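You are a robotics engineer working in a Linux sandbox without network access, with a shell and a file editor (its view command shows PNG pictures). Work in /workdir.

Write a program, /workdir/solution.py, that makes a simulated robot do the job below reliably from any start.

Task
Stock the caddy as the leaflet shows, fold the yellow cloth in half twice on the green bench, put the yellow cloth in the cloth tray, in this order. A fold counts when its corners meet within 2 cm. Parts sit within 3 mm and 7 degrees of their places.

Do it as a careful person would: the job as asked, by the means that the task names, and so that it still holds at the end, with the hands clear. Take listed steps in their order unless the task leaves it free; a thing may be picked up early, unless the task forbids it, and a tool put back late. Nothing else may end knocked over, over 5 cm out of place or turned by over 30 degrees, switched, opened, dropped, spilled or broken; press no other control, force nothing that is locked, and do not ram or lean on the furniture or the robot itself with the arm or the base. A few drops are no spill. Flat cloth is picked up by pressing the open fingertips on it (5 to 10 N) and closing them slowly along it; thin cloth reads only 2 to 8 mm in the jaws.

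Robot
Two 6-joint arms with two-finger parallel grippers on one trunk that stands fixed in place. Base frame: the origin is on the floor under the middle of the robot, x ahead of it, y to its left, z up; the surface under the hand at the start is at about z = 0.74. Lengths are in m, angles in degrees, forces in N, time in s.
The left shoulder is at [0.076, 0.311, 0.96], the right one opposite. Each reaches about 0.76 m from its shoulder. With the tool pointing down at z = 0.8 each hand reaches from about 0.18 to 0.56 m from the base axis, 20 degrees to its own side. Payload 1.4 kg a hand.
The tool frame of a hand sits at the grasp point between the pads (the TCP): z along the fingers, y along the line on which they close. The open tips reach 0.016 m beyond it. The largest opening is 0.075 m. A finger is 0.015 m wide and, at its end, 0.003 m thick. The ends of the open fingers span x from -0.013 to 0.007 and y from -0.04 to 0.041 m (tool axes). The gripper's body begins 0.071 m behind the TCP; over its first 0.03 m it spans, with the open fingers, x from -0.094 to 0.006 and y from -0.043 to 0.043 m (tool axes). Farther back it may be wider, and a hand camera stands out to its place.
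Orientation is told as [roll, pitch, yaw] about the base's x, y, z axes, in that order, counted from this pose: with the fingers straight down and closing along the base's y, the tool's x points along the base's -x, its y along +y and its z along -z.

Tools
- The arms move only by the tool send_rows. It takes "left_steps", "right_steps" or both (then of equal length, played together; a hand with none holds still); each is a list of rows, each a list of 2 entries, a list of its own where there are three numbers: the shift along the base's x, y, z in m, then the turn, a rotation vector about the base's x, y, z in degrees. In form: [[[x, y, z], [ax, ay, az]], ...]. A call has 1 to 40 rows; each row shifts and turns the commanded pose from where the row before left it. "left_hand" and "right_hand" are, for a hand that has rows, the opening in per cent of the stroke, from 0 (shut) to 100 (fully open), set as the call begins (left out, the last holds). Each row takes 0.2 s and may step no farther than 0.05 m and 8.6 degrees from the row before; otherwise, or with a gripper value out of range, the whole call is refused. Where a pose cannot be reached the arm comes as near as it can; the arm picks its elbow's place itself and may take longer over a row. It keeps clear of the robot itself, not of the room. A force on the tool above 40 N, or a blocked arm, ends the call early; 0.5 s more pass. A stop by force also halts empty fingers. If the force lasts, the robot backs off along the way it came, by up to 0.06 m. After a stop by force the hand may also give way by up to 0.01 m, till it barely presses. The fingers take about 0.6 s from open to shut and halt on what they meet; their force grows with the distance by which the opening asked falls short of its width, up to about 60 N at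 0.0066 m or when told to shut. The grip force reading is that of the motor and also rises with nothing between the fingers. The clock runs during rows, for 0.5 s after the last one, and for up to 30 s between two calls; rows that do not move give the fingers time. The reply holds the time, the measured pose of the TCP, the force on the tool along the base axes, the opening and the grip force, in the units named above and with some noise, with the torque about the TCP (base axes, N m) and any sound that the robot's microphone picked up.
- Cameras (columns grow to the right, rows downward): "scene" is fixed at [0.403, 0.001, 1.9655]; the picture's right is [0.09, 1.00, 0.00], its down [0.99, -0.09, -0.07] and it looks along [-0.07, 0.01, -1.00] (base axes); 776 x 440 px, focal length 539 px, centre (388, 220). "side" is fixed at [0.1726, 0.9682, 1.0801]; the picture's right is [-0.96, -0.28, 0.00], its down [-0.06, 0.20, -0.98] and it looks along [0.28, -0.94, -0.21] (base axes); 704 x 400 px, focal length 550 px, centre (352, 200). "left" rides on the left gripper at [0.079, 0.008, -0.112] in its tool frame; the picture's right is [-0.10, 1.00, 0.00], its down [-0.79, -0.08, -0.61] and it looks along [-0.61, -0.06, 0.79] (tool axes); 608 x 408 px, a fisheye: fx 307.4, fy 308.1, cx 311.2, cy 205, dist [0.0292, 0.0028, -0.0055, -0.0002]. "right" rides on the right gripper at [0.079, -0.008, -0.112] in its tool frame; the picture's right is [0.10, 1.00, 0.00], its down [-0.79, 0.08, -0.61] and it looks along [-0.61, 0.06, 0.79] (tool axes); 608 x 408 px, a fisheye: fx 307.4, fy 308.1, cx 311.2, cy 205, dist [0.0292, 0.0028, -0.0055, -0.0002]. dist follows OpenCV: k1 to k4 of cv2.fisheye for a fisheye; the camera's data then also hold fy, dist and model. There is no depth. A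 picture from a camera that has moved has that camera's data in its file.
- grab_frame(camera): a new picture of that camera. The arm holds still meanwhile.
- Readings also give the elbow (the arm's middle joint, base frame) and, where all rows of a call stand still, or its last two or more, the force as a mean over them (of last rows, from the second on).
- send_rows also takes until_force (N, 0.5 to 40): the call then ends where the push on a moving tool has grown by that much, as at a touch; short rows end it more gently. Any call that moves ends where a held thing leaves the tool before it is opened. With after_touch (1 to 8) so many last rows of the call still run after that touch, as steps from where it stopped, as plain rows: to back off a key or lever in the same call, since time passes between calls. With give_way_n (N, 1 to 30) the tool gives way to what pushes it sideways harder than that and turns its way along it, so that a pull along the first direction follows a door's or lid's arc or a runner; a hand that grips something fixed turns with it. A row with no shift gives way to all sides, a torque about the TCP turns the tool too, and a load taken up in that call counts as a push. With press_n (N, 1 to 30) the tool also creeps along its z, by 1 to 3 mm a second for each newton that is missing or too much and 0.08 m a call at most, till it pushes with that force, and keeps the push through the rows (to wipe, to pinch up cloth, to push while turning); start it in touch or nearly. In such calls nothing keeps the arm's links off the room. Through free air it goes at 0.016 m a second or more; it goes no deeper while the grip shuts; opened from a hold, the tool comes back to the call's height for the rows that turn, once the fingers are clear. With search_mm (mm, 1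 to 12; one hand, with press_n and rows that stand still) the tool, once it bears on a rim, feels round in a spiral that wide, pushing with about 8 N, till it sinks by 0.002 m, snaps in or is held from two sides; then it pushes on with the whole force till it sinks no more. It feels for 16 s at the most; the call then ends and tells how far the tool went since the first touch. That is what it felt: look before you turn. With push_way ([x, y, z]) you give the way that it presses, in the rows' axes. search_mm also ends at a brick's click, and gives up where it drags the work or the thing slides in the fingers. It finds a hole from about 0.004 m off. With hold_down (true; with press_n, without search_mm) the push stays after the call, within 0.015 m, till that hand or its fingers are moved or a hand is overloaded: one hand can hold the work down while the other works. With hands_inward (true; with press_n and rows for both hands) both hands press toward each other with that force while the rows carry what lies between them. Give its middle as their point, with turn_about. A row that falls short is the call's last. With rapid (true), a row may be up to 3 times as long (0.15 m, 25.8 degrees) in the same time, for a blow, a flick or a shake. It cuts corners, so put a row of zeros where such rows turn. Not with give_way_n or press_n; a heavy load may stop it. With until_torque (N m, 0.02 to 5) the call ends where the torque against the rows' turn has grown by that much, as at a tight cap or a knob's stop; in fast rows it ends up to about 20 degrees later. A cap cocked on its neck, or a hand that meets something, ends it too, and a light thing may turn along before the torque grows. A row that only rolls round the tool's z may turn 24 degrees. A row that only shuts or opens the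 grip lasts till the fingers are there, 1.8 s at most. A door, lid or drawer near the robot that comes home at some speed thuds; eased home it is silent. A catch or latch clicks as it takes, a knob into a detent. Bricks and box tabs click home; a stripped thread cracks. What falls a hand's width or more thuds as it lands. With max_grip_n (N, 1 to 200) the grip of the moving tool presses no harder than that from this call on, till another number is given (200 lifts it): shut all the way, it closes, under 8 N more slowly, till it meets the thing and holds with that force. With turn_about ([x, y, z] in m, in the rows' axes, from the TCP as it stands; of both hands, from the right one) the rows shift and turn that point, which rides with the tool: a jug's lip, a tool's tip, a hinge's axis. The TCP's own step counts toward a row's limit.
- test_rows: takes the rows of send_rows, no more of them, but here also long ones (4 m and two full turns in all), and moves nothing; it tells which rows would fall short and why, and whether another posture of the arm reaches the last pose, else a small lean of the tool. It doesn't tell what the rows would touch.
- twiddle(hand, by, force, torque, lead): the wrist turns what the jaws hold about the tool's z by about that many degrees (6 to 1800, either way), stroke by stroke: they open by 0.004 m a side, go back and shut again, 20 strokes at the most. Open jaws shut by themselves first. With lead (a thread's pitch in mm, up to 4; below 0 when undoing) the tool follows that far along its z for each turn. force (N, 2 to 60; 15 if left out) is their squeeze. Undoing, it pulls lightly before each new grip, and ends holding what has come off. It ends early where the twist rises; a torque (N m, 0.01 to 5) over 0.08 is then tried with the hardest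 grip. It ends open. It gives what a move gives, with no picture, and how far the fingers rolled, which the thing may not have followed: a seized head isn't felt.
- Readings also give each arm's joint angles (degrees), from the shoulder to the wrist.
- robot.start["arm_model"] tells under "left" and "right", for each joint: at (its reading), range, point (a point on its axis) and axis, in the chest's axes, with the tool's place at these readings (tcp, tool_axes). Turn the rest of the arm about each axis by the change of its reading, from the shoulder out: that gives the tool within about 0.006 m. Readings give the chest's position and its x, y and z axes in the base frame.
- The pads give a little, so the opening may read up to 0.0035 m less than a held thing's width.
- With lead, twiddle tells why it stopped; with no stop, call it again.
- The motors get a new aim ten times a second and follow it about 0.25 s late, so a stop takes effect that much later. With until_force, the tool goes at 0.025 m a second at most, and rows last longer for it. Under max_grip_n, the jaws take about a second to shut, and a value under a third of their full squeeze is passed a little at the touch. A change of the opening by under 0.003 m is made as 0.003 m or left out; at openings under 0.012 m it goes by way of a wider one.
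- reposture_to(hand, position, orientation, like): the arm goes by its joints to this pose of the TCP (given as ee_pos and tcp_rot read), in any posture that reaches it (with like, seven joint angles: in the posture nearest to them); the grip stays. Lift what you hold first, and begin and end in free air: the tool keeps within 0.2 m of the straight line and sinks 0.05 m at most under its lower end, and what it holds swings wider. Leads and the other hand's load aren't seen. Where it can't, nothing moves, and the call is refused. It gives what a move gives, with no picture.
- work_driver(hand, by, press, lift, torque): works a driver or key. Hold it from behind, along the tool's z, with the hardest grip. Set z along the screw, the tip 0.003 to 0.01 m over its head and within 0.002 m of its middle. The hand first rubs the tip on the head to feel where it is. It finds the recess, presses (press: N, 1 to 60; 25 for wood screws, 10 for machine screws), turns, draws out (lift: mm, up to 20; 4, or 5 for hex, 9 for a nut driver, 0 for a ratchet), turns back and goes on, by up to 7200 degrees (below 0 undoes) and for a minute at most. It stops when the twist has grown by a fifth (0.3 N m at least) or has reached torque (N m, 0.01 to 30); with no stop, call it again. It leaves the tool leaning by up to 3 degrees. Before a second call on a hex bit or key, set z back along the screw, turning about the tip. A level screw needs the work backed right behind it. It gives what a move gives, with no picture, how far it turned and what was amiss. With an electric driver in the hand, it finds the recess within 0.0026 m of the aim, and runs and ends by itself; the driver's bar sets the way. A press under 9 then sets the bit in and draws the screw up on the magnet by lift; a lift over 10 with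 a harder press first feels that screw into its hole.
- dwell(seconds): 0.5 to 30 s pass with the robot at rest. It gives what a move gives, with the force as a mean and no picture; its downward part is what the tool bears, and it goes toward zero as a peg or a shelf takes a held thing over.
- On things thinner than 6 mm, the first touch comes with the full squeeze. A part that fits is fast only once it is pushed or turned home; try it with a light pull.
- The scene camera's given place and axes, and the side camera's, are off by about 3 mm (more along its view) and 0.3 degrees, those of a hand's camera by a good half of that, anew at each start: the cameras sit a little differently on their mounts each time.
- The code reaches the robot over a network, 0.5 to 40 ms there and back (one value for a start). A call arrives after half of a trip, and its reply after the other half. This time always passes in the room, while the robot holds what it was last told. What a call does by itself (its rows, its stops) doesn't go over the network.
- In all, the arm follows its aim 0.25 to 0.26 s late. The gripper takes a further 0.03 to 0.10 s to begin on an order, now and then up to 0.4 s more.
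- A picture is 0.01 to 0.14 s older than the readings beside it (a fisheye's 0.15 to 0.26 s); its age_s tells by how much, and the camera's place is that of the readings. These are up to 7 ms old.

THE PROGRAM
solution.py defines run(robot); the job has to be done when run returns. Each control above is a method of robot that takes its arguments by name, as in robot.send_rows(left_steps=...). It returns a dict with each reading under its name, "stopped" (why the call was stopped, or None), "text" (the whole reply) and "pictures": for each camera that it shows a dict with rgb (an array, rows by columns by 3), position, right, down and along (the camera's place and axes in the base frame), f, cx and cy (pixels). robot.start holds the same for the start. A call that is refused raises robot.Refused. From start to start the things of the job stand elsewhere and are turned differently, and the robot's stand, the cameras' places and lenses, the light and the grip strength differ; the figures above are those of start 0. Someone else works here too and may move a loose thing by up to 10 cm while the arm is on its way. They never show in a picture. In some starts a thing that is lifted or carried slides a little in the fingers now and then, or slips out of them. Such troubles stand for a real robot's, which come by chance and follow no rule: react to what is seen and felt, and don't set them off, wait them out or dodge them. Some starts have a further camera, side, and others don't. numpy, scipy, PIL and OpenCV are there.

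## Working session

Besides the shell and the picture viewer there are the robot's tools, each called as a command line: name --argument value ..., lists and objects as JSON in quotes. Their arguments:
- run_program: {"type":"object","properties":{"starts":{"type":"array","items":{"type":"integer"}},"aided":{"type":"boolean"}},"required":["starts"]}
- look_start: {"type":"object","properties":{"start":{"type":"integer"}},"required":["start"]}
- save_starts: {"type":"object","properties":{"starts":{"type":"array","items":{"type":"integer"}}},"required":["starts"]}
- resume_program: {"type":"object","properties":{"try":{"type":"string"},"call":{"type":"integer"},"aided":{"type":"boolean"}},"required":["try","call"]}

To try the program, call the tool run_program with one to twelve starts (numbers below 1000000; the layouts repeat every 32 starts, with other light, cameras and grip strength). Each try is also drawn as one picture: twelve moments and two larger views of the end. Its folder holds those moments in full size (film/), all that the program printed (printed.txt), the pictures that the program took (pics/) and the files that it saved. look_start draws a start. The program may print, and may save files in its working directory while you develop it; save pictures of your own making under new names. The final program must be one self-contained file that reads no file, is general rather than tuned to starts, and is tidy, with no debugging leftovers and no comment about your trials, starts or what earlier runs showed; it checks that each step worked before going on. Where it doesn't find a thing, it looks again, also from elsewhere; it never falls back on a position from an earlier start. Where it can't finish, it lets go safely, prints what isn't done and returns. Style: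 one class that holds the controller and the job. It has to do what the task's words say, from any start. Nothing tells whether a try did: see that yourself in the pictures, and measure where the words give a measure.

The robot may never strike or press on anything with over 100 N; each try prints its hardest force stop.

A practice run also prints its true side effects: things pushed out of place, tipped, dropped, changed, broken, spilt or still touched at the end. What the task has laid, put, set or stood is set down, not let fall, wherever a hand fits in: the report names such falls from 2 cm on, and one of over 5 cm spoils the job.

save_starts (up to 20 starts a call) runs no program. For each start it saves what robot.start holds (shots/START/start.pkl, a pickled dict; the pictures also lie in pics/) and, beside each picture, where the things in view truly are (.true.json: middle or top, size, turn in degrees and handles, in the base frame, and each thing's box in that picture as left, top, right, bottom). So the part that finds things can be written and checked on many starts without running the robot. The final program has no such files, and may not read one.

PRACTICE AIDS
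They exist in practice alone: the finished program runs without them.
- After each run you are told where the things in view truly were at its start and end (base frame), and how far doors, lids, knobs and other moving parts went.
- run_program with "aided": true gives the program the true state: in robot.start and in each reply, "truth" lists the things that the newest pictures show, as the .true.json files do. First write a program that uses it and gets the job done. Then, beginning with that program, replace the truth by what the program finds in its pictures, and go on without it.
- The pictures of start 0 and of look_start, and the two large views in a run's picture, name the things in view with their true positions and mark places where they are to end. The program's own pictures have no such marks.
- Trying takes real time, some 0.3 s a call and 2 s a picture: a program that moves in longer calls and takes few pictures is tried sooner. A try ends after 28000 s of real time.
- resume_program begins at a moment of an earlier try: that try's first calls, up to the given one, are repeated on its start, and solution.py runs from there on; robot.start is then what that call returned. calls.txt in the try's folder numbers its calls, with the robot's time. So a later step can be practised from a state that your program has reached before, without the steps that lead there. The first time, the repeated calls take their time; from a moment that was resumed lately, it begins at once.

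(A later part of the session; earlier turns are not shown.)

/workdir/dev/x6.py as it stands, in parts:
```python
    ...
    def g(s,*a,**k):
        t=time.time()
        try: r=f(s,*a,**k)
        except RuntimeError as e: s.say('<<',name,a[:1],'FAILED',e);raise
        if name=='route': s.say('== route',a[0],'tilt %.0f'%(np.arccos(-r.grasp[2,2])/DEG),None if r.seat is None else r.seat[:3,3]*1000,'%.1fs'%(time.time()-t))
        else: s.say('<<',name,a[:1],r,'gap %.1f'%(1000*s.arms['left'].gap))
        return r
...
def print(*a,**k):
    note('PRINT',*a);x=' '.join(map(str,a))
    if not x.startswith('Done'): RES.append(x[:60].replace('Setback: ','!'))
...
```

run_program --starts '[741,744,749,753,756,757,758,759,760,761,762,763]' --aided true

```text
start 741: the program ran to its end; ended at 488 s after 286 calls; force stops 0; side effects: none; picture: runs/051_start741/film.png
truly, at the start (base frame, m): caddy middle [0.607, 0.167, 0.757], turned 38.0 degrees; blue tissue pack middle [0.38, 0.29, 0.775], turned 171.0 degrees; red air blower middle [0.424, 0.122, 0.797], turned -13.0 degrees; dropper bottle middle [0.349, 0.055, 0.787], turned -2.0 degrees; purple inspection torch middle [0.395, 0.201, 0.775], turned 65.0 degrees; swab tube middle [0.53, 0.014, 0.779], turned -175.0 degrees; finger cot jar middle [0.417, 0.363, 0.77], turned 143.0 degrees; yellow cloth middle [0.563, -0.16, 0.742], its own corners [[0.416, -0.012, 0.741], [0.415, -0.308, 0.741], [0.71, -0.293, 0.741], [0.712, -0.026, 0.741]], 94% lying open; green bench top [0.68, -0.15, 0.74], turned 90.0 degrees; cloth tray top [0.562, -0.51, 0.744], turned 111.0 degrees
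truly, at the end (base frame, m): caddy middle [0.607, 0.167, 0.757], turned 38.0 degrees; blue tissue pack middle [0.635, 0.227, 0.786], turned -142.0 degrees; red air blower middle [0.536, 0.15, 0.808], turned -14.0 degrees; dropper bottle middle [0.589, 0.19, 0.798], turned 27.0 degrees; purple inspection torch middle [0.578, 0.1, 0.786], turned 64.0 degrees; swab tube middle [0.629, 0.14, 0.79], turned -176.0 degrees; finger cot jar middle [0.675, 0.177, 0.781], turned 92.0 degrees; yellow cloth middle [0.549, -0.513, 0.747], its own corners [[0.563, -0.412, 0.747], [0.565, -0.412, 0.749], [0.558, -0.416, 0.75], [0.557, -0.415, 0.745]], 27% lying open; green bench top [0.68, -0.15, 0.74], turned 90.0 degrees; cloth tray top [0.562, -0.51, 0.744], turned 111.0 degrees; cloth tray middle [0.562, -0.51, 0.751], turned -69.0 degrees
A SOCK ok FOLD2 8 LAUNCH 8 TRAY 9 t488

start 744: the program ran to its end; ended at 518 s after 315 calls; force stops 0; side effects: none; picture: runs/051_start744/film.png
truly, at the start (base frame, m): caddy middle [0.455, 0.276, 0.757], turned 70.0 degrees; blue tissue pack middle [0.415, 0.442, 0.775], turned -5.0 degrees; red air blower middle [0.292, 0.154, 0.797], turned -24.0 degrees; dropper bottle middle [0.241, 0.404, 0.787], turned -74.0 degrees; purple inspection torch middle [0.251, 0.333, 0.775], turned 140.0 degrees; swab tube middle [0.225, 0.268, 0.779], turned -17.0 degrees; finger cot jar middle [0.218, 0.076, 0.77], turned -155.0 degrees; yellow cloth middle [0.395, -0.133, 0.742], its own corners [[0.248, 0.016, 0.741], [0.247, -0.28, 0.741], [0.542, -0.266, 0.741], [0.544, 0.001, 0.741]], 95% lying open; green bench top [0.58, -0.1, 0.74], turned 90.0 degrees; cloth tray top [0.405, -0.456, 0.744], turned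 105.0 degrees
truly, at the end (base frame, m): caddy middle [0.455, 0.276, 0.757], turned 70.0 degrees; blue tissue pack middle [0.448, 0.343, 0.786], turned -110.0 degrees; red air blower middle [0.404, 0.226, 0.808], turned 16.0 degrees; dropper bottle middle [0.428, 0.286, 0.798], turned -164.0 degrees; purple inspection torch middle [0.465, 0.204, 0.786], turned 70.0 degrees; swab tube middle [0.487, 0.265, 0.79], turned 64.0 degrees; finger cot jar middle [0.507, 0.321, 0.781], turned -54.0 degrees; yellow cloth middle [0.413, -0.463, 0.747], its own corners [[0.474, -0.378, 0.746], [0.477, -0.385, 0.755], [0.457, -0.381, 0.751], [0.454, -0.37, 0.745]], 28% lying open; green bench top [0.58, -0.1, 0.74], turned 90.0 degrees; cloth tray top [0.405, -0.456, 0.744], turned 105.0 degrees; cloth tray middle [0.405, -0.456, 0.751], turned -75.0 degrees
A SOCK ok !the fingers did not get all layers of the cloth. FOLD2 31 LAUNCH 31 TRAY 29 t518

start 749: the program ran to its end; ended at 505 s after 324 calls; force stops 0; side effects: none; picture: runs/051_start749/film.png
truly, at the start (base frame, m): caddy middle [0.528, 0.235, 0.757], turned -67.0 degrees; blue tissue pack middle [0.283, 0.237, 0.775], turned 116.0 degrees; red air blower middle [0.359, 0.18, 0.797], turned -145.0 degrees; dropper bottle middle [0.426, 0.061, 0.787], turned -177.0 degrees; purple inspection torch middle [0.368, 0.246, 0.775], turned 26.0 degrees; swab tube middle [0.36, 0.071, 0.779], turned 149.0 degrees; finger cot jar middle [0.223, -0.042, 0.77], turned 82.0 degrees; yellow cloth middle [0.441, -0.143, 0.742], its own corners [[0.293, 0.005, 0.741], [0.294, -0.291, 0.741], [0.589, -0.275, 0.741], [0.589, -0.008, 0.741]], 96% lying open; green bench top [0.58, -0.15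, 0.74], turned 90.0 degrees; cloth tray top [0.372, -0.493, 0.744], turned 74.0 degrees; red grating case middle [0.35, 0.81, 0.749], turned -98.0 degrees; cloth tray middle [0.372, -0.493, 0.751], turned -106.0 degrees; black prism case middle [0.46, 0.8, 0.75], turned -80.0 degrees
truly, at the end (base frame, m): caddy middle [0.528, 0.235, 0.757], turned -67.0 degrees; blue tissue pack middle [0.578, 0.191, 0.786], turned 114.0 degrees; red air blower middle [0.529, 0.307, 0.808], turned -81.0 degrees; dropper bottle middle [0.555, 0.246, 0.798], turned -133.0 degrees; purple inspection torch middle [0.471, 0.281, 0.786], turned 39.0 degrees; swab tube middle [0.497, 0.222, 0.79], turned -158.0 degrees; finger cot jar middle [0.52, 0.167, 0.781], turned -135.0 degrees; yellow cloth middle [0.359, -0.501, 0.748], its own corners [[0.449, -0.458, 0.745], [0.449, -0.443, 0.746], [0.435, -0.436, 0.749], [0.433, -0.45, 0.745]], 28% lying open; green bench top [0.58, -0.15, 0.74], turned 90.0 degrees; cloth tray top [0.372, -0.493, 0.744], turned 74.0 degrees; cloth tray middle [0.372, -0.493, 0.751], turned -106.0 degrees; red grating case middle [0.35, 0.81, 0.749], turned -98.0 degrees
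A !a pose is out of reach. SOCK ok !the fingers did not get all layers of the cloth. !its corners do not meet. Not done: fold the cloth in half twice; its corners do not m FOLD2 38 LAUNCH 36 TRAY 26 t505

start 753: the program ran to its end; ended at 735 s after 476 calls; force stops 0; side effects: none; picture: runs/051_start753/film.png
truly, at the start (base frame, m): caddy middle [0.53, 0.139, 0.757], turned -10.0 degrees; blue tissue pack middle [0.29, 0.123, 0.775], turned -154.0 degrees; red air blower middle [0.327, 0.199, 0.797], turned -38.0 degrees; dropper bottle middle [0.348, 0.101, 0.787], turned -104.0 degrees; purple inspection torch middle [0.36, 0.414, 0.775], turned -158.0 degrees; swab tube middle [0.427, 0.301, 0.779], turned 116.0 degrees; finger cot jar middle [0.415, 0.452, 0.77], turned -90.0 degrees; yellow cloth middle [0.446, -0.147, 0.744], its own corners [[0.294, -0.004, 0.741], [0.312, -0.3, 0.743], [0.597, -0.263, 0.766], [0.59, -0.007, 0.741]], 91% lying open; green bench top [0.63, -0.1, 0.74], turned 90.0 degrees; cloth tray top [0.473, -0.38, 0.744], turned 95.0 degrees; cloth tray middle [0.473, -0.38, 0.751], turned -85.0 degrees
truly, at the end (base frame, m): caddy middle [0.53, 0.139, 0.757], turned -10.0 degrees; blue tissue pack middle [0.595, 0.159, 0.786], turned 170.0 degrees; red air blower middle [0.46, 0.18, 0.813], turned -25.0 degrees; dropper bottle middle [0.536, 0.169, 0.798], turned -74.0 degrees; purple inspection torch middle [0.459, 0.118, 0.786], turned -177.0 degrees; swab tube middle [0.525, 0.106, 0.79], turned 107.0 degrees; finger cot jar middle [0.584, 0.095, 0.781], turned -170.0 degrees; yellow cloth middle [0.468, -0.389, 0.753], its own corners [[0.519, -0.296, 0.745], [0.548, -0.326, 0.745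], [0.523, -0.328, 0.749], [0.482, -0.287, 0.747]], 29% lying open; green bench top [0.63, -0.1, 0.74], turned 90.0 degrees; cloth tray top [0.473, -0.38, 0.744], turned 94.0 degrees; cloth tray middle [0.473, -0.38, 0.751], turned -86.0 degrees
A SOCK ok !the fingers did not get all layers of the cloth. !the fingers did not get all layers of the cloth. FOLD2 31 LAUNCH 30 !the fingers do not get hold of the folded cloth. TRAY 31 FOLD2 31 TRAY 76 t735

start 756: the program ran to its end; ended at 826 s after 548 calls; force stops 0; side effects: none; picture: runs/051_start756/film.png
truly, at the start (base frame, m): caddy middle [0.648, 0.258, 0.757], turned 80.0 degrees; blue tissue pack middle [0.343, 0.139, 0.775], turned -109.0 degrees; red air blower middle [0.442, 0.251, 0.797], turned 153.0 degrees; dropper bottle middle [0.512, 0.351, 0.787], turned 173.0 degrees; purple inspection torch middle [0.535, 0.186, 0.775], turned -19.0 degrees; swab tube middle [0.434, 0.331, 0.779], turned 130.0 degrees; finger cot jar middle [0.337, 0.269, 0.77], turned 88.0 degrees; yellow cloth middle [0.474, -0.057, 0.742], its own corners [[0.321, 0.085, 0.741], [0.332, -0.21, 0.741], [0.627, -0.184, 0.741], [0.617, 0.083, 0.741]], 95% lying open; green bench top [0.68, -0.05, 0.74], turned 90.0 degrees; cloth tray top [0.527, -0.369, 0.744], turned 126.0 degrees
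truly, at the end (base frame, m): caddy middle [0.648, 0.258, 0.757], turned 80.0 degrees; blue tissue pack middle [0.629, 0.324, 0.786], turned -101.0 degrees; red air blower middle [0.606, 0.2, 0.808], turned 144.0 degrees; dropper bottle middle [0.619, 0.264, 0.798], turned -172.0 degrees; purple inspection torch middle [0.669, 0.188, 0.786], turned -37.0 degrees; swab tube middle [0.682, 0.252, 0.79], turned 119.0 degrees; finger cot jar middle [0.692, 0.31, 0.781], turned 107.0 degrees; yellow cloth middle [0.535, -0.378, 0.748], its own corners [[0.562, -0.276, 0.746], [0.566, -0.285, 0.751], [0.546, -0.282, 0.751], [0.539, -0.277, 0.745]], 28% lying open; green bench top [0.68, -0.05, 0.74], turned 90.0 degrees; cloth tray top [0.527, -0.369, 0.744], turned 126.0 degrees; cloth tray middle [0.527, -0.369, 0.751], turned -54.0 degrees
A !the caddy has been moved. !the dropper bottle has slipped. !stopped in row 23 (left hand): the arm was blocked; SOCK ok !the fingers did not get all layers of the cloth. FOLD2 57 LAUNCH 57 TRAY 28 t826

start 757: the program ran to its end; ended at 436 s after 275 calls; force stops 0; side effects: none; picture: runs/051_start757/film.png
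truly, at the start (base frame, m): caddy middle [0.604, 0.347, 0.757], turned -1.0 degrees; blue tissue pack middle [0.386, 0.425, 0.775], turned 131.0 degrees; red air blower middle [0.424, 0.499, 0.797], turned -48.0 degrees; dropper bottle middle [0.397, 0.219, 0.787], turned 107.0 degrees; purple inspection torch middle [0.445, 0.388, 0.775], turned 122.0 degrees; swab tube middle [0.518, 0.469, 0.779], turned 113.0 degrees; finger cot jar middle [0.465, 0.21, 0.77], turned 63.0 degrees; yellow cloth middle [0.517, -0.001, 0.742], its own corners [[0.374, 0.152, 0.741], [0.365, -0.144, 0.741], [0.66, -0.138, 0.741], [0.67, 0.128, 0.741]], 94% lying open; green bench top [0.73, 0.0, 0.74], turned 90.0 degrees; cloth tray top [0.565, -0.318, 0.744], turned 67.0 degrees
truly, at the end (base frame, m): caddy middle [0.604, 0.347, 0.757], turned -1.0 degrees; blue tissue pack middle [0.665, 0.375, 0.786], turned 179.0 degrees; red air blower middle [0.538, 0.377, 0.808], turned -69.0 degrees; dropper bottle middle [0.605, 0.376, 0.798], turned 116.0 degrees; purple inspection torch middle [0.539, 0.314, 0.786], turned 112.0 degrees; swab tube middle [0.604, 0.313, 0.79], turned 93.0 degrees; finger cot jar middle [0.664, 0.313, 0.781], turned 83.0 degrees; yellow cloth middle [0.569, -0.331, 0.748], its own corners [[0.532, -0.237, 0.747], [0.534, -0.236, 0.75], [0.537, -0.24, 0.751], [0.523, -0.24, 0.745]], 27% lying open; green bench top [0.73, 0.0, 0.74], turned 90.0 degrees; cloth tray top [0.565, -0.318, 0.744], turned 67.0 degrees
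A SOCK ok FOLD2 9 LAUNCH 10 TRAY 15 t436

start 758: the program ran to its end; ended at 500 s after 308 calls; force stops 0; side effects: none; picture: runs/051_start758/film.png
truly, at the start (base frame, m): caddy middle [0.57, 0.166, 0.757], turned -22.0 degrees; blue tissue pack middle [0.547, 0.395, 0.775], turned 171.0 degrees; red air blower middle [0.395, 0.083, 0.797], turned -23.0 degrees; dropper bottle middle [0.462, 0.299, 0.787], turned 14.0 degrees; purple inspection torch middle [0.283, 0.038, 0.775], turned -20.0 degrees; swab tube middle [0.41, 0.217, 0.779], turned -71.0 degrees; finger cot jar middle [0.354, 0.39, 0.77], turned 116.0 degrees; yellow cloth middle [0.477, -0.114, 0.742], its own corners [[0.365, 0.063, 0.741], [0.301, -0.226, 0.741], [0.592, -0.275, 0.741], [0.651, -0.015, 0.741]], 95% lying open; green bench top [0.63, -0.1, 0.74], turned 90.0 degrees; cloth tray top [0.439, -0.457, 0.744], turned 70.0 degrees; cloth tray middle [0.439, -0.457, 0.751], turned -110.0 degrees
truly, at the end (base frame, m): caddy middle [0.57, 0.166, 0.757], turned -22.0 degrees; blue tissue pack middle [0.637, 0.171, 0.786], turned 158.0 degrees; red air blower middle [0.521, 0.219, 0.808], turned 5.0 degrees; dropper bottle middle [0.582, 0.194, 0.798], turned -8.0 degrees; purple inspection torch middle [0.498, 0.159, 0.786], turned 38.0 degrees; swab tube middle [0.558, 0.134, 0.79], turned -83.0 degrees; finger cot jar middle [0.613, 0.112, 0.781], turned 114.0 degrees; yellow cloth middle [0.438, -0.46, 0.748], its own corners [[0.417, -0.361, 0.747], [0.419, -0.362, 0.749], [0.419, -0.365, 0.75], [0.412, -0.362, 0.745]], 27% lying open; green bench top [0.63, -0.1, 0.74], turned 90.0 degrees; cloth tray top [0.439, -0.457, 0.744], turned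 70.0 degrees; cloth tray middle [0.439, -0.457, 0.751], turned -110.0 degrees
A SOCK ok !the fingers did not get all layers of the cloth. FOLD2 7 LAUNCH 7 TRAY 9 t500

start 759: the program ran to its end; ended at 519 s after 329 calls; force stops 0; side effects: none; picture: runs/051_start759/film.png
truly, at the start (base frame, m): caddy middle [0.671, 0.19, 0.757], turned -86.0 degrees; blue tissue pack middle [0.518, 0.15, 0.775], turned 10.0 degrees; red air blower middle [0.521, 0.416, 0.797], turned 102.0 degrees; dropper bottle middle [0.336, 0.108, 0.787], turned -30.0 degrees; purple inspection torch middle [0.405, 0.282, 0.775], turned 15.0 degrees; swab tube middle [0.508, 0.294, 0.779], turned 15.0 degrees; finger cot jar middle [0.453, 0.155, 0.77], turned 44.0 degrees; yellow cloth middle [0.475, -0.105, 0.742], its own corners [[0.313, 0.027, 0.741], [0.344, -0.268, 0.741], [0.636, -0.221, 0.741], [0.608, 0.045, 0.741]], 95% lying open; green bench top [0.68, -0.1, 0.74], turned 90.0 degrees; cloth tray top [0.476, -0.46, 0.744], turned 77.0 degrees
truly, at the end (base frame, m): caddy middle [0.671, 0.19, 0.757], turned -86.0 degrees; blue tissue pack middle [0.705, 0.133, 0.786], turned 93.0 degrees; red air blower middle [0.697, 0.257, 0.808], turned 87.0 degrees; dropper bottle middle [0.701, 0.192, 0.798], turned 5.0 degrees; purple inspection torch middle [0.632, 0.253, 0.786], turned 9.0 degrees; swab tube middle [0.638, 0.188, 0.79], turned 9.0 degrees; finger cot jar middle [0.642, 0.128, 0.781], turned 59.0 degrees; yellow cloth middle [0.475, -0.447, 0.747], its own corners [[0.52, -0.361, 0.76], [0.525, -0.364, 0.76], [0.515, -0.363, 0.759], [0.513, -0.359, 0.754]], 27% lying open; green bench top [0.68, -0.1, 0.74], turned 90.0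 degrees; cloth tray top [0.476, -0.46, 0.744], turned 77.0 degrees; cloth tray middle [0.476, -0.46, 0.751], turned -103.0 degrees
A SOCK ok FOLD2 12 LAUNCH 12 TRAY 14 t519

start 760: the program ran to its end; ended at 463 s after 278 calls; force stops 0; side effects: none; picture: runs/051_start760/film.png
truly, at the start (base frame, m): caddy middle [0.549, 0.287, 0.757], turned 100.0 degrees; blue tissue pack middle [0.542, 0.456, 0.775], turned -173.0 degrees; red air blower middle [0.4, 0.199, 0.797], turned 177.0 degrees; dropper bottle middle [0.666, 0.372, 0.787], turned -35.0 degrees; purple inspection torch middle [0.425, 0.273, 0.775], turned 49.0 degrees; swab tube middle [0.454, 0.502, 0.779], turned -55.0 degrees; finger cot jar middle [0.311, 0.156, 0.77], turned 12.0 degrees; yellow cloth middle [0.56, -0.017, 0.742], its own corners [[0.42, 0.138, 0.741], [0.405, -0.157, 0.741], [0.701, -0.157, 0.741], [0.715, 0.11, 0.741]], 95% lying open; green bench top [0.68, 0.0, 0.74], turned 90.0 degrees; cloth tray top [0.46, -0.293, 0.744], turned 104.0 degrees; cloth tray middle [0.46, -0.293, 0.751], turned -76.0 degrees
truly, at the end (base frame, m): caddy middle [0.549, 0.287, 0.757], turned 100.0 degrees; blue tissue pack middle [0.51, 0.341, 0.786], turned 99.0 degrees; red air blower middle [0.529, 0.218, 0.808], turned -174.0 degrees; dropper bottle middle [0.519, 0.282, 0.798], turned -55.0 degrees; purple inspection torch middle [0.592, 0.229, 0.786], turned 28.0 degrees; swab tube middle [0.583, 0.293, 0.79], turned -96.0 degrees; finger cot jar middle [0.572, 0.352, 0.781], turned 72.0 degrees; yellow cloth middle [0.475, -0.296, 0.748], its own corners [[0.534, -0.205, 0.745], [0.538, -0.213, 0.748], [0.512, -0.213, 0.748], [0.545,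 -0.23, 0.745]], 27% lying open; green bench top [0.68, 0.0, 0.74], turned 90.0 degrees; cloth tray top [0.46, -0.293, 0.744], turned 104.0 degrees; cloth tray middle [0.46, -0.293, 0.751], turned -76.0 degrees
A SOCK ok FOLD2 99 LAUNCH 99 TRAY 37 t463

start 761: the program ran to its end; ended at 431 s after 271 calls; force stops 0; side effects: none; picture: runs/051_start761/film.png
truly, at the start (base frame, m): caddy middle [0.514, 0.289, 0.757], turned 0.0 degrees; blue tissue pack middle [0.327, 0.26, 0.775], turned -77.0 degrees; red air blower middle [0.346, 0.376, 0.797], turned -161.0 degrees; dropper bottle middle [0.464, 0.446, 0.787], turned 110.0 degrees; purple inspection torch middle [0.25, 0.22, 0.775], turned -154.0 degrees; swab tube middle [0.377, 0.436, 0.779], turned -162.0 degrees; finger cot jar middle [0.411, 0.566, 0.77], turned 115.0 degrees; yellow cloth middle [0.423, 0.031, 0.742], its own corners [[0.307, 0.205, 0.741], [0.25, -0.085, 0.741], [0.542, -0.128, 0.741], [0.595, 0.134, 0.741]], 95% lying open; green bench top [0.58, 0.05, 0.74], turned 90.0 degrees; cloth tray top [0.377, -0.269, 0.744], turned 104.0 degrees; cloth tray middle [0.377, -0.269, 0.751], turned -76.0 degrees
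truly, at the end (base frame, m): caddy middle [0.514, 0.289, 0.757], turned 0.0 degrees; blue tissue pack middle [0.575, 0.319, 0.786], turned 0.0 degrees; red air blower middle [0.449, 0.319, 0.808], turned 149.0 degrees; dropper bottle middle [0.516, 0.319, 0.798], turned 110.0 degrees; purple inspection torch middle [0.449, 0.256, 0.786], turned -74.0 degrees; swab tube middle [0.515, 0.255, 0.79], turned 168.0 degrees; finger cot jar middle [0.575, 0.255, 0.781], turned 15.0 degrees; yellow cloth middle [0.376, -0.278, 0.747], its own corners [[0.431, -0.191, 0.745], [0.435, -0.194, 0.749], [0.414, -0.192, 0.751], [0.412, -0.186, 0.745]], 28% lying open; green bench top [0.58, 0.05, 0.74], turned 90.0 degrees; cloth tray top [0.377, -0.269, 0.744], turned 104.0 degrees; cloth tray middle [0.377, -0.269, 0.751], turned -76.0 degrees
A SOCK ok FOLD2 27 LAUNCH 27 TRAY 24 t431

start 762: the program ran to its end; ended at 461 s after 277 calls; force stops 0; side effects: none; picture: runs/051_start762/film.png
truly, at the start (base frame, m): caddy middle [0.504, 0.213, 0.757], turned -114.0 degrees; blue tissue pack middle [0.373, 0.302, 0.775], turned 168.0 degrees; red air blower middle [0.433, 0.499, 0.797], turned -83.0 degrees; dropper bottle middle [0.304, 0.25, 0.787], turned 143.0 degrees; purple inspection torch middle [0.32, 0.43, 0.775], turned -65.0 degrees; swab tube middle [0.527, 0.37, 0.779], turned -106.0 degrees; finger cot jar middle [0.291, 0.146, 0.77], turned -176.0 degrees; yellow cloth middle [0.488, -0.074, 0.742], its own corners [[0.318, 0.048, 0.741], [0.367, -0.244, 0.741], [0.655, -0.181, 0.741], [0.613, 0.083, 0.741]], 95% lying open; green bench top [0.63, -0.05, 0.74], turned 90.0 degrees; cloth tray top [0.424, -0.403, 0.744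], turned 93.0 degrees; caddy leaflet middle [0.73, 0.203, 0.873], turned -88.0 degrees
truly, at the end (base frame, m): caddy middle [0.504, 0.213, 0.757], turned -114.0 degrees; blue tissue pack middle [0.507, 0.146, 0.786], turned 67.0 degrees; red air blower middle [0.557, 0.261, 0.808], turned -117.0 degrees; dropper bottle middle [0.533, 0.201, 0.798], turned 180.0 degrees; purple inspection torch middle [0.5, 0.286, 0.786], turned -118.0 degrees; swab tube middle [0.472, 0.226, 0.79], turned -129.0 degrees; finger cot jar middle [0.449, 0.172, 0.781], turned -139.0 degrees; yellow cloth middle [0.412, -0.404, 0.747], its own corners [[0.464, -0.316, 0.747], [0.463, -0.315, 0.749], [0.457, -0.318, 0.75], [0.457, -0.316, 0.745]], 27% lying open; green bench top [0.63, -0.05, 0.74], turned 90.0 degrees; cloth tray top [0.424, -0.403, 0.744], turned 93.0 degrees; cloth tray middle [0.424, -0.403, 0.751], turned -87.0 degrees
A SOCK ok FOLD2 9 LAUNCH 9 TRAY 7 t461

start 763: the program ran to its end; ended at 473 s after 297 calls; force stops 0; side effects: none; picture: runs/051_start763/film.png
truly, at the start (base frame, m): caddy middle [0.515, 0.069, 0.757], turned 174.0 degrees; blue tissue pack middle [0.299, 0.177, 0.775], turned 112.0 degrees; red air blower middle [0.275, 0.237, 0.797], turned -85.0 degrees; dropper bottle middle [0.322, 0.362, 0.787], turned 124.0 degrees; purple inspection torch middle [0.393, 0.198, 0.775], turned -83.0 degrees; swab tube middle [0.342, 0.073, 0.779], turned 166.0 degrees; finger cot jar middle [0.28, 0.097, 0.77], turned 79.0 degrees; yellow cloth middle [0.41, -0.15, 0.742], its own corners [[0.263, -0.001, 0.741], [0.262, -0.297, 0.741], [0.557, -0.283, 0.741], [0.559, -0.016, 0.741]], 96% lying open; green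 bench top [0.58, -0.15, 0.74], turned 90.0 degrees; cloth tray top [0.423, -0.488, 0.744], turned 123.0 degrees; red grating case middle [0.35, 0.81, 0.749], turned -98.0 degrees; cloth tray middle [0.423, -0.488, 0.751], turned -57.0 degrees; black prism case middle [0.46, 0.8, 0.75], turned -80.0 degrees
truly, at the end (base frame, m): caddy middle [0.515, 0.069, 0.757], turned 174.0 degrees; blue tissue pack middle [0.453, 0.045, 0.786], turned 174.0 degrees; red air blower middle [0.577, 0.033, 0.808], turned -31.0 degrees; dropper bottle middle [0.512, 0.038, 0.798], turned 79.0 degrees; purple inspection torch middle [0.583, 0.095, 0.786], turned -90.0 degrees; swab tube middle [0.517, 0.103, 0.79], turned -180.0 degrees; finger cot jar middle [0.458, 0.108, 0.781], turned 45.0 degrees; yellow cloth middle [0.434, -0.494, 0.747], its own corners [[0.465, -0.394, 0.746], [0.468, -0.398, 0.751], [0.449, -0.403, 0.751], [0.445, -0.393, 0.745]], 28% lying open; green bench top [0.58, -0.15, 0.74], turned 90.0 degrees; cloth tray top [0.423, -0.488, 0.744], turned 123.0 degrees; cloth tray middle [0.423, -0.488, 0.751], turned -57.0 degrees
A SOCK ok FOLD2 24 LAUNCH 24 TRAY 24 t473
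```

```bash
cd /workdir/dev; export OMP_NUM_THREADS=1; cat > tab6.py <<'E'
import re,sys,glob,ast,numpy as np
from numpy.linalg import norm
for d in [d for r in sys.argv[1:] for d in sorted(glob.glob('/workdir/runs/%03d_*'%int(r)))]:
  A=open(d+'/log.txt').read().split('\n')
  k=[i for i,l in enumerate(A) if 'PLAN ' in l];e=next((i for i,l in enumerate(A) if 'CLOTH FOLD2' in l),len(A));f=next((i for i,l in enumerate(A) if l.startswith('F1')),0);k=[i for i in k if i>f]
  for a,b in zip(k,k[1:]+[e+1]):
    L=A[a:b];g=lambda p:[l for l in L if p in l]
    C=lambda t,i=0:np.array(ast.literal_eval(re.search(r'\[\[.*?\]\]',g('CLOTH '+t)[i]).group(0)),float)
    if not g('CLOTH touch'): continue
    c0=C('touch');u=(c0[1]-c0[0]);u[2]=0;u/=norm(u);v=np.cross([0,0,1],u);R=np.c_[u,v];out=d.split('_start')[0][-3:]+':'+d.split('start')[1]
    name=re.search(r"'name': '([^']+)'",A[0]);out+=' %-4s'%(name.group(1) if name else '')
    out+=' L %3.0f %3.0f'%(norm(c0[3]-c0[2]),norm(c0[0]-c0[1]))
    for t in('tent','eased','arch','soft','undone'):
        if not g('CLOTH '+t): continue
        m=(C(t)-c0)@R;out+=' %s %2.0f %2.0f (%2.0f %2.0f)'%(t[0],m[3,0],-m[2,0],m[0,0]-m[3,0],m[2,0]-m[1,0])
    out+=' g '+' '.join(re.findall(r'firm ([\d.]+)',g('PINCH left')[0]))
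    if g('CLOTH lifted'): out+=' z %s'%(C('lifted')[[3,0,1,2],2]-740).astype(int)
    if g('CLOTH FOLD2'):
        c=C('FOLD2');m=(c-c[3])@R;out+=' F %3.0f,%3.0f %3.0f,%3.0f %3.0f,%3.0f'%(*m[0],*m[1],*m[2])+' =%d'%max(norm(a-b) for a in c for b in c)
    print(out)
E
timeout 100 python tab6.py 051 049 050
```

```text
051:741 A    L 299 299 t 12 14 (-1  0) e  9 18 (-1  0) a  9 17 ( 0  0) s 35 28 (-1  3) g 3.5 2.9 z [19 17 18 26] F   6, -0   7,  0   1,  4 =8
051:744 A    L 299 298 t 11 14 (-1  0) e  9 13 ( 0  0) a 10 12 (-1  0) s 28 36 (-14 -16) u  8 16 (-12 -10) g 3.6 2.3
051:744 A    L 276 296 t 13  9 ( 0  1) e  8 15 ( 0 -1) a  7  2 ( 3  2) s 14 19 (-0 -6) g 2.9 3.2 z [23  8 10 29] F  22,-12  26,-17  10, -3 =31
051:749 A    L 298 298 t 13  9 ( 2  0) e 12  8 ( 1  0) a 12 13 (-2 -5) s 25 34 (-14 -14) u  6 18 (-14 -7) g 3.2 1.8
051:749 A    L 277 298 t 10 15 ( 1  1) e 11 13 ( 0  1) a -6 14 ( 9  1) s 13 23 ( 2 -5) g 3.0 3.0 z [24 12 15 33] F  17, -6  22, 21   7, 31 =38
051:753 A    L 298 298 t 13 11 ( 1 -0) e 12 11 ( 1 -0) a 14 22 (-4 -10) s 30 32 (-13 -17) u  1 25 (-13 -10) g 3.2 2.1
051:753 A    L 273 295 t 11 13 ( 1  1) e  4 12 ( 1  1) a  2 14 ( 2  1) s 33 22 (-1 -2) u 12  3 (-0 -1) g 3.2 2.4
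051:753 A    L 261 285 t 14  8 ( 1 -1) e 11 11 ( 1  0) a 12 18 ( 1 -0) s 31 29 ( 1 -6) g 4.2 3.5 z [43 26 28 45] F  22,-13  31,  4  14, 14 =31
051:756 A    L 298 297 t 11 17 ( 0  0) e  7 17 ( 1  0) a -6 13 ( 2  1) s  7 19 (-6 -2) u -10 21 (-7 -1) g 2.2 4.0
051:756 A    L 288 296 t 10 10 ( 1  0) e  7 12 ( 2  1) a 10  6 ( 1  0) s 19 28 (-4 -8) g 3.4 2.8 z [26  8  9 29] F  52, 23  54, 19  38, 33 =57
051:757 A    L 296 297 t 11 11 ( 1  1) e 10 11 ( 1 -0) a 13 23 ( 1  0) s 30 31 ( 4 -4) g 4.0 2.7 z [20 15 20 27] F   8, -1   9, -0   5, -1 =9
051:758 A    L 298 299 t  9 16 ( 0  0) e  6 15 ( 0  1) a  7 18 ( 0  0) s 14 29 (-2  2) u -8 11 (-4  2) g 9.0 3.1
051:758 A    L 292 293 t 12 12 (-1  1) e  6 12 ( 0  1) a  6 10 ( 0  1) s 21 33 ( 1  2) g 4.0 3.7 z [25 23 26 32] F   6, -1   6,  0   4,  2 =7
051:759 A    L 299 299 t 11 16 (-1 -1) e  4 17 ( 0 -1) a  6 19 ( 0 -1) s 15 39 (-4 -6) g 3.2 4.8 z [22 17 16 34] F   9, -0  11,  0   3,  8 =12
051:760 A    L 298 299 t 11 13 ( 0 -1) e  8 16 (-0 -1) a 10 11 (-2 -0) s 16 11 (-0  2) g 3.1 3.1 z [ 1  5  6 29] F  70, 70  75, 66  56, 75 =99
051:761 A    L 299 299 t 14 14 ( 1  0) e  7 15 ( 1  0) a  7  7 (-0 -1) s 26 37 (-12 -14) g 3.3 2.6 z [27 11 10 30] F  18,-12  23,-14   6,  0 =27
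051:762 A    L 298 298 t 12 14 ( 1  1) e  9 15 ( 1 -0) a 11 19 ( 1 -0) s 29 32 ( 1  1) g 4.2 2.7 z [25 22 29 37] F   8, -1   8,  4   2,  5 =9
051:763 A    L 299 298 t 15 12 (-1 -1) e 10  8 (-0 -1) a  9 12 (-1 -2) s 30 30 (-12 -13) g 3.2 2.6 z [29 14 19 39] F  21,-11  21,-10   4,  1 =24
049:578 h25  L 299 298 t 13 11 (-1 -1) e  8 12 (-1 -1) a  8 13 (-1 -1) s 29 36 (-2 -1) g 3.5 2.9 z [22 18 18 31] F   7, -2   8, -2  -0,  5 =11
049:579 h25  L 296 297 t 15 10 (-2  1) e 12 11 (-2  0) a 12 12 (-2  0) s 16 18 (-4  1) g 3.4 2.7 z [13  9 10 19] F   7, -1  11, -4   4,  2 =12
049:583 h25  L 297 296 t 12 12 (-0  1) e  9 14 ( 0  0) a 11 19 ( 0  0) s 19 36 (-1 -0) g 3.7 3.7 z [12 10 12 24] F   8,  2   8, -1  -0,  6 =11
049:605 h45  L 299 299 t 14 14 (-2  0) e  9 17 (-2  1) a 12 22 (-2 -0) s 26 36 ( 0  1) g 3.4 5.0 z [13 10 13 20] F   6,  1   7,  5   3,  6 =9
049:610 h70  L 298 298 t 13 13 (-0 -1) e 11 13 (-0 -1) a 29 33 ( 0 -1) s 46 51 ( 0 -1) g 4.2 2.9 z [23 19 21 28] F   8,  1   6,  8   3,  7 =11
049:611 h25  L 297 298 t 14 11 (-1  0) e  9 15 (-1  0) a  8 17 ( 0  0) s 26 37 (-2  2) g 3.7 2.8 z [21 18 18 29] F   6, -0   8, -4  -0,  1 =10
049:615 h70  L 297 296 t 12 11 ( 0  0) e 10 14 ( 0 -0) a 31 52 (-2 -16) s 48 70 (-10 -14) g 3.7 3.4 z [39 25 26 45] F  21, -1  20, 23   4,  8 =30
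049:637 h25  L 299 299 t 11 14 ( 0  0) e  7 12 ( 0  0) a  7 16 ( 0 -1) s 29 32 ( 0  2) g 3.9 2.7 z [21 21 21 28] F   4,  1   6, -7   5, -6 =11
049:642 h45  L 299 299 t 11 14 ( 1 -0) e  8 12 ( 0 -0) a 16 19 ( 0 -1) s 27 39 (-2 -2) g 3.6 2.6 z [23 17 17 29] F  11, -3  15, -4   7, -0 =15
049:643 h45  L 298 299 t 10 15 ( 1  0) e  9 15 ( 1 -0) a 11 29 ( 1 -0) s 21 34 ( 1  0) g 3.6 2.9 z [18 14 27 41] F   6, -3  -0, 29 -13, 39 =46
049:647 h45  L 298 299 t 12  5 (-1  0) e 11  5 ( 0  0) a 12  1 (-1  1) s 12  1 (-1  1) u -0  3 ( 0  0) g 0.0 0.0 z [27 19 23 38] F  11, -4  11, -3   1,  2 =12
049:669 h70  L 299 298 t 14 15 ( 2 -1) e  6 10 ( 2 -1) a 17 23 ( 2 -1) s 19 25 ( 1 -1) g 1.8 2.4 z [ 5  1  1 11] F   4,  0 -22,-76  -2,  9 =87
050:673 h25  L 296 297 t 12 12 ( 1  1) e 11 11 ( 0  1) a 11 16 (-0  0) s 21 37 ( 1  2) g 4.1 2.9 z [18 18 18 25] F   5,  2   6,  2   1,  3 =7
050:674 h25  L 297 297 t 13 12 (-2  1) e 12 12 (-2  1) a 13 13 (-2  1) s 13 21 (-2  0) g 3.2 3.0 z [11  5  6 18] F   9, -3  12, -4   3,  2 =13
050:675 h18f L 298 298 t 10 14 ( 0  0) e  8 12 ( 0 -1) a -4 14 ( 0 -1) s  7 27 (-2 -12) g 8.3 5.9 z [11  1  1 27] F -14,-47  30,-54 -14, 22 =87
050:679 h18f L 298 299 t 11 10 ( 0 -1) e 10  9 ( 1 -0) a 10  4 ( 0 -0) s 10 19 ( 1 -14) g 1.9 3.5 z [14 12  1 20] F   1,  2   1,-65  -4,  4 =69
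050:682 h18f L 294 295 t  8 18 ( 0  0) e  5 17 ( 0  0) a  5 16 (-0  0) s 25 35 (-2 -11) g 3.0 3.2 z [12 10  8 21] F   6, -0  12, -7   2,  3 =14
050:691 h25  L 299 299 t 14 12 ( 0 -0) e 10 12 (-1 -1) a  7 10 ( 0 -0) s 12 18 (-5 -6) g 1.9 2.7 z [ 8  1  1 14] F -22,-61  35,-53   0, 10 =75
050:701 h25f L 299 299 t 14 11 ( 0 -1) e 14 11 ( 0 -1) a  7 15 (-1 -1) s 17 32 (-2 -13) g 3.4 3.2 z [14  8  9 25] F   9,  4  12,  5  -1, 14 =16
050:706 h18f L 299 298 t 13 12 (-3  0) e  9 14 (-2  0) a  5 13 (-2  0) s 15 16 (-2  2) g 2.3 5.6 z [14  8  8 19] F  12, -5  14, -6   7, -1 =15
050:707 h18  L 298 299 t 12 12 ( 1  0) e 10 13 ( 1 -1) a 11 12 ( 0  0) s 12 19 (-1 -1) g 2.9 2.9 z [11  7  6 19] F   8, -1  11, -3   3,  2 =12
050:711 h25  L 298 298 t 13 11 (-0  1) e 11 12 (-0  0) a  0 16 (-0  1) s 13 15 (-1  1) g 2.7 4.3 z [ 9  6  6 13] F   4,  2   8,  2   7,  2 =8
050:714 h18f L 298 299 t 15 10 ( 1  2) e 15 10 ( 1  2) a  9 15 ( 1  2) s 11 30 ( 4 -1) g 8.5 2.9 z [ 9  1 26 35] F  14, -4  -8, 24 -12, 27 =40
050:733 h18f L 299 300 t 14 14 ( 0  1) e 13 16 ( 0  0) a 11 17 ( 0  1) s 20 29 (-1  0) g 3.0 4.0 z [16 13 13 26] F   4,  2   9,  3  -3, 11 =14
```

```bash
cd /workdir/dev; cat pv4.py
```

```text
# python pv4.py hand tag "run:start ..." [box] : zoomed pictures at a stage of fold 2
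from ov import *
import re
ims=[];hand,tags=sys.argv[1],sys.argv[2].split();x0,y0,x1,y1=eval(sys.argv[4]) if len(sys.argv)>4 else (264,105,364,195)
cols=int(sys.argv[5]) if len(sys.argv)>5 else 3;k_=1280/cols/(x1-x0)
for run in sys.argv[3].split():
    a,b=run.split(':');a=int(a);T=open('/workdir/runs/%03d_start%s/log.txt'%(a,b)).read();T2=T[:T.index('CLOTH FOLD2')] if 'CLOTH FOLD2' in T else T;log=load(run)
    res=re.search(r'S FOLD2.*\] (\d+) top',T)
    for tag in tags:
      n1=int(re.findall(r'\[(\d+) \d+\] CLOTH '+tag,T2)[-1]);n=0
      for k,kw,r in log:
        if k not in('state','start'): n+=1
        if k=='grab_frame' and n in(n1-1,n1) and kw['camera']==hand:
            im=cv2.resize(r['pictures'][hand]['rgb'][y0:y1,x0:x1],None,fx=k_,fy=k_,interpolation=cv2.INTER_CUBIC);im=np.ascontiguousarray((255*(im/255.)**.55).astype(np.uint8))
            cv2.putText(im,'%s %s =%s'%(run,tag,res and res.group(1)),(3,14),0,.5,(255,0,0),1);ims.append(im)
geo.save(geo.grid(ims,cols),'a')
```

```bash
cd /workdir/dev; export OMP_NUM_THREADS=1; timeout 300 python pv4.py left "arch pinched" "51:741 51:762 51:757 51:760 51:761 51:763 51:756 51:759" "(204,60,424,230)" 4
```

```text
(no output)
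```

View /workdir/v/a.png

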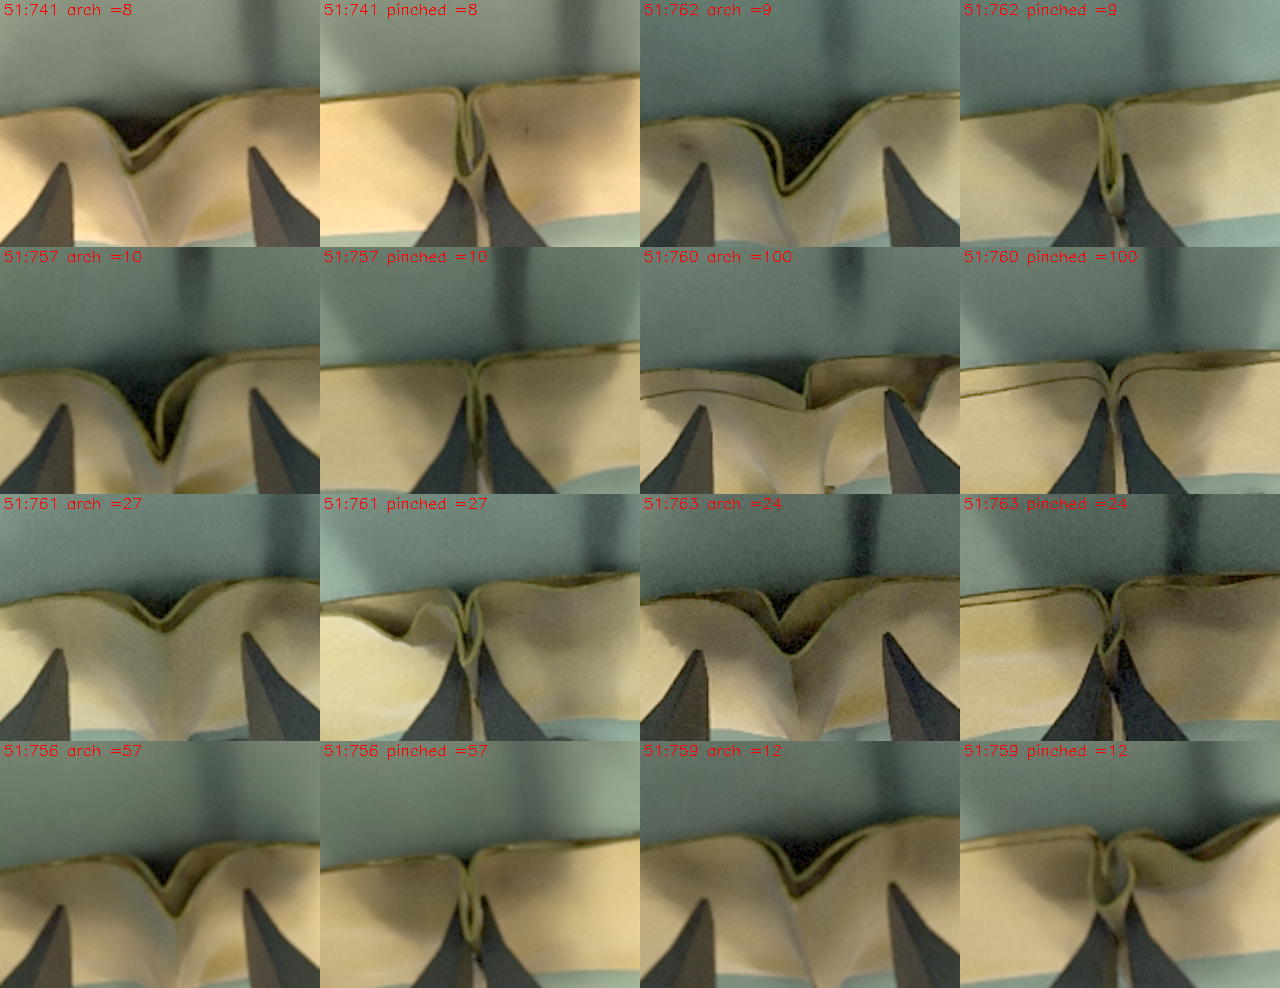

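```bash
cd /workdir/dev; export OMP_NUM_THREADS=1; for r in 043 044 045 046 047; do head -qn1 ../runs/${r}_*/log.txt | sort | uniq -c | cut -c1-420; done; timeout 100 python tab6.py 046 047 2>&1 | cut -c1-200
```

```text
      3 [4 6] look scene 1.3s 
      2 [4 6] look scene 1.4s 
      3 [4 6] look scene 1.5s 
      1 [4 7] look scene 1.5s 
      1 [4 8] look scene 1.4s 
      1 [4 8] look scene 1.5s 
      1 [4 9] look scene 1.5s 
     12 VAR {'skip': 1, 'stop': 1, 'name': 'E'}
      1 VAR {'skip': 1, 'stop': 1, 'inset': ((0.014, 0.014), (0.021, 0.024)), 'name': 'F', 'tent': ((0.016, 0.016), (0.013, 0.028)), 'lift': ((0.005, 0.005), (0.003, 0.007))}
      4 VAR {'skip': 1, 'stop': 1, 'inset': ((0.014, 0.014), (0.021, 0.024)), 'name': 'G', 'tent': ((0.016, 0.016), (0.024, 0.028)), 'lift': ((0.005, 0.005), (0.0035, 0.007)), 'firm': (200, 15)}
      7 VAR {'skip': 1, 'stop': 1, 'inset': ((0.014, 0.014), (0.021, 0.024)), 'name': 'H', 'tent': ((0.016, 0.016), (0.0, 0.028)), 'lift': ((0.005, 0.005), (0.002, 0.007))}
     12 VAR {'skip': 1, 'stop': 1, 'inset': ((0.014, 0.014), (0.015, 0.024)), 'name': 'A', 'w': (0.046, 0.046), 'tent': ((0.016, 0.016), (0.02, 0.027)), 'lift': ((0.005, 0.005), (0.004, 0.007))}
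      1 VAR {'name': 'A', 'show': 1}
046:513 A    L 298 299 t 15 11 ( 0 -0) e 15 11 ( 1  1) s 16 14 ( 0  0) g 5.5 3.0 z [15 15 14 24] F   3,  2   6, -0  -1,  5 =8
046:514 A    L 298 298 t 16 15 ( 1  0) e 17 14 ( 0  0) s 17 15 ( 1 -1) g 3.6 2.8 z [18 18 18 30] F   3,  1   8, -1  -2,  6 =12
046:515 A    L 298 299 t 15 14 ( 0 -0) e 15 14 ( 1 -0) s 31 18 (-11 -5) g 2.3 2.6 z [35  2  5 36] F  44,-31  45,-30  18, -7 =54
046:519 A    L 298 298 t 16 13 ( 0  0) e 14 13 ( 0  0) s 15 16 ( 0  0) g 3.3 3.0 z [22 21 22 30] F   4,  2   7, -0   1,  5 =8
046:522 A    L 297 297 t 12 15 ( 0 -1) e 12 15 ( 0 -1) s 16 19 (-1 -3) g 2.2 2.9 z [17 17 25 35] F   7,  1   4,  8   1, 13 =14
046:531 A    L 299 298 t 13 20 ( 1 -2) e 10 19 ( 1 -1) s 11 21 ( 0 -1) g 2.7 2.7 z [16 15 18 26] F   5,  1  10, -3   4,  2 =11
046:541 A    L 299 299 t 16 13 ( 0 -1) e 16 13 ( 0 -1) s 20 13 ( 0  0) g 2.6 2.9 z [19 22 30 34] F   7,  1   5,  5   5,  4 =8
046:545 A    L 298 299 t 15 17 ( 1 -2) e 10 15 ( 0 -1) s 13 16 ( 1  1) g 2.9 2.2 z [18 19 18 29] F   5,  3   8, -1   1,  4 =9
046:546 A    L 298 298 t 15 16 ( 1  0) e 15 16 ( 1  0) s 14 18 ( 1  1) g 3.5 2.9 z [19 17 21 25] F   8, -3   8,  2   6,  0 =9
046:547 A    L 297 299 t 18 10 ( 0  1) e 17 10 ( 1  1) s 13 15 ( 1  1) g 3.2 2.9 z [19 20 18 29] F   2,  1   6, -4  -2,  2 =10
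046:551 A    L 296 297 t 13 17 ( 1  1) e 13 17 ( 2  1) s 12 17 ( 1  1) g 3.6 3.4 z [16 16 20 26] F   5,  2   9, 17   8, 19 =21
046:554 A    L 297 298 t 12 15 ( 1  0) e 12 15 ( 1  0) s 14 16 ( 0  0) g 2.7 4.9 z [20 18  9 28] F   8, -0  22,-14   8, -2 =25
047:554 A    L 299 299 t 14 15 (-0  0) e 13 15 (-0 -1) s 16 15 (-0  1) g 3.2 3.1 z [18 22 19 31] F   4,  1   8, -5   5, -2 =10
```

```bash
cd /workdir/dev; export OMP_NUM_THREADS=1; timeout 100 python tab6.py 044 045 2>&1 | cut -c1-200; grep -h "^RES" ../runs/04[0-3]*/log.txt | grep -o "FOLD2 [0-9]*" | awk '{printf "%s ",$2}'; for r in 040 041 042 043; do grep -h -o "w=([^)]*), f=([^)]*)" ../runs/${r}_*/solution.py | sort | uniq -c;  done; timeout 300 python pv4.py left "pinched" "46:513 46:514 46:515 46:519 46:522 46:531 46:541 46:545 46:546 46:547 46:551 46:554" "(244,80,384,200)" 4
```

```text
044:353 E    L 298 299 t 31 24 ( 0  0) g 3.8 3.5 z [32 33 14 36] F   7,  2  32,-17  11, -2 =36
044:354 E    L 299 299 t 27 26 (-1  1) g 4.0 3.0 z [35 35 17 43] F   2,  0  27,-10   5,  4 =29
044:355 E    L 297 297 t 28 27 (-1 -1) g 3.9 3.0 z [34 34 21 40] F   1,  0  25,-14   7, -1 =28
044:359 E    L 298 299 t 25 28 ( 0  0) g 3.4 4.2 z [33 34 15 38] F   1,  4  25,-19   6, -2 =34
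044:362 E    L 298 298 t 23 31 ( 0 -1) g 3.9 5.7 z [32 34 27 38] F  15, -0  28,-15  21, -6 =31
044:371 E    L 296 297 t 29 26 ( 0 -2) g 3.2 3.5 z [26 13 19 34] F  17, -9  18,-11   4,  4 =21
044:381 E    L 297 298 t 26 26 ( 1 -1) g 4.2 3.6 z [35 38 34 42] F  -1,  5   7, -2   4,  2 =10
044:387 E    L 298 299 t 24 31 ( 1 -1) g 4.3 3.8 z [36 20 40 44] F  24,-14   7, -3   8, -2 =28
044:391 E    L 298 297 t 26 31 (-1 -2) g 4.0 3.1 z [42 46 26 46] F   3,  8  27, -3   8,  8 =27
044:394 E    L 297 297 t 26 30 ( 0 -1) g 4.6 3.0 z [32 32 31 39] F   3, 13   9,  4   3,  9 =13
044:403 E    L 297 299 t 27 27 (-0  0) g 3.4 3.6 z [24 27  7 30] F   1,  3  27, -4   6, 13 =27
044:413 E    L 299 298 t 27 27 ( 0 -0) g 3.4 3.4 z [34 32 23 42] F   3,  3  17, -4   1,  9 =20
045:417 G    L 299 299 t 30 26 (-0 -2) e 30 26 (-0 -1) s 30 26 (-0 -2) g 4.1 4.9 z [47 43 29 47] F   8,  3  24, 18  11, 17 =30
045:418 H    L 299 299 t 26 28 (-0 -0) e 31 27 (-4  0) s 30 27 (-4 -0) g 3.4 3.7 z [33 18 41 45] F  20,-10   0,  2   1,  4 =24
045:419 H    L 298 297 t 28 25 (-1  0) e 31 24 (-4  0) s 32 24 (-5  0) g 3.4 3.6 z [39 19 41 44] F  23,-14   9,  1   9,  1 =26
045:423 H    L 299 298 t 34 33 ( 0  0) e 34 32 (-1  0) s 34 31 (-1 -1) g 4.4 3.4 z [33 33 35 40] F   8,  1  10, -2   8, -1 =10
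045:445 H    L 299 299 t 30 24 ( 0 -1) e 30 23 ( 0 -2) s 30 21 ( 0 -2) g 4.6 3.6 z [36 39 24 44] F   1,  2  18, -9   0,  3 =22
045:449 G    L 299 298 t 30 25 (-1 -3) e 29 25 (-1 -2) s 26 27 (-1 -3) g 4.2 11.4 z [31 32 22 40] F   6,  3  20, -3   7, 10 =20
045:451 H    L 298 299 t 31 29 ( 0  0) e 30 26 ( 0  1) s 30 23 ( 0  1) g 5.0 3.4 z [42 46 35 49] F   4,  1  19,-20   9, -8 =27
045:455 H    L 297 298 t 28 27 (-0  1) e 34 28 ( 0  0) s 35 27 ( 0 -0) g 4.6 3.4 z [35 35 27 40] F   6,  6  18,-11   7,  3 =21
045:477 H    L 298 298 t 30 23 ( 0 -0) e 30 25 ( 0 -3) s 30 24 ( 0 -2) g 4.7 3.4 z [33 33 23 42] F   2,  3  18, -6   3,  7 =19
045:483 G    L 297 298 t 27 29 (-0 -1) e 28 29 (-0 -1) s 30 34 ( 1 -2) g 4.5 4.0 z [34 35 29 44] F   7,  1  18, -3   5, 14 =21
045:487 G    L 298 297 t 25 27 (-1  0) e 25 28 ( 0 -1) s 26 32 ( 0 -6) g 4.0 3.8 z [38 38 27 46] F   7, -0  21,-11   4,  1 =24
045:509 F    L 299 299 t 27 27 ( 0 -1) e 27 28 ( 0 -4) s 29 26 ( 0 -3) g 4.2 6.5 z [36 37 20 42] F  11,  5  34,  1  16, 16 =34
38 30 26 9 8 13 8 9 73 36 26 33       6 w=(0.046, 0.046), f=(10, 12)
     12 w=(0.046, 0.046), f=(10, 12)
     12 w=(0.046, 0.046), f=(10, 12)
     12 w=(0.046, 0.046), f=(10, 12)
```

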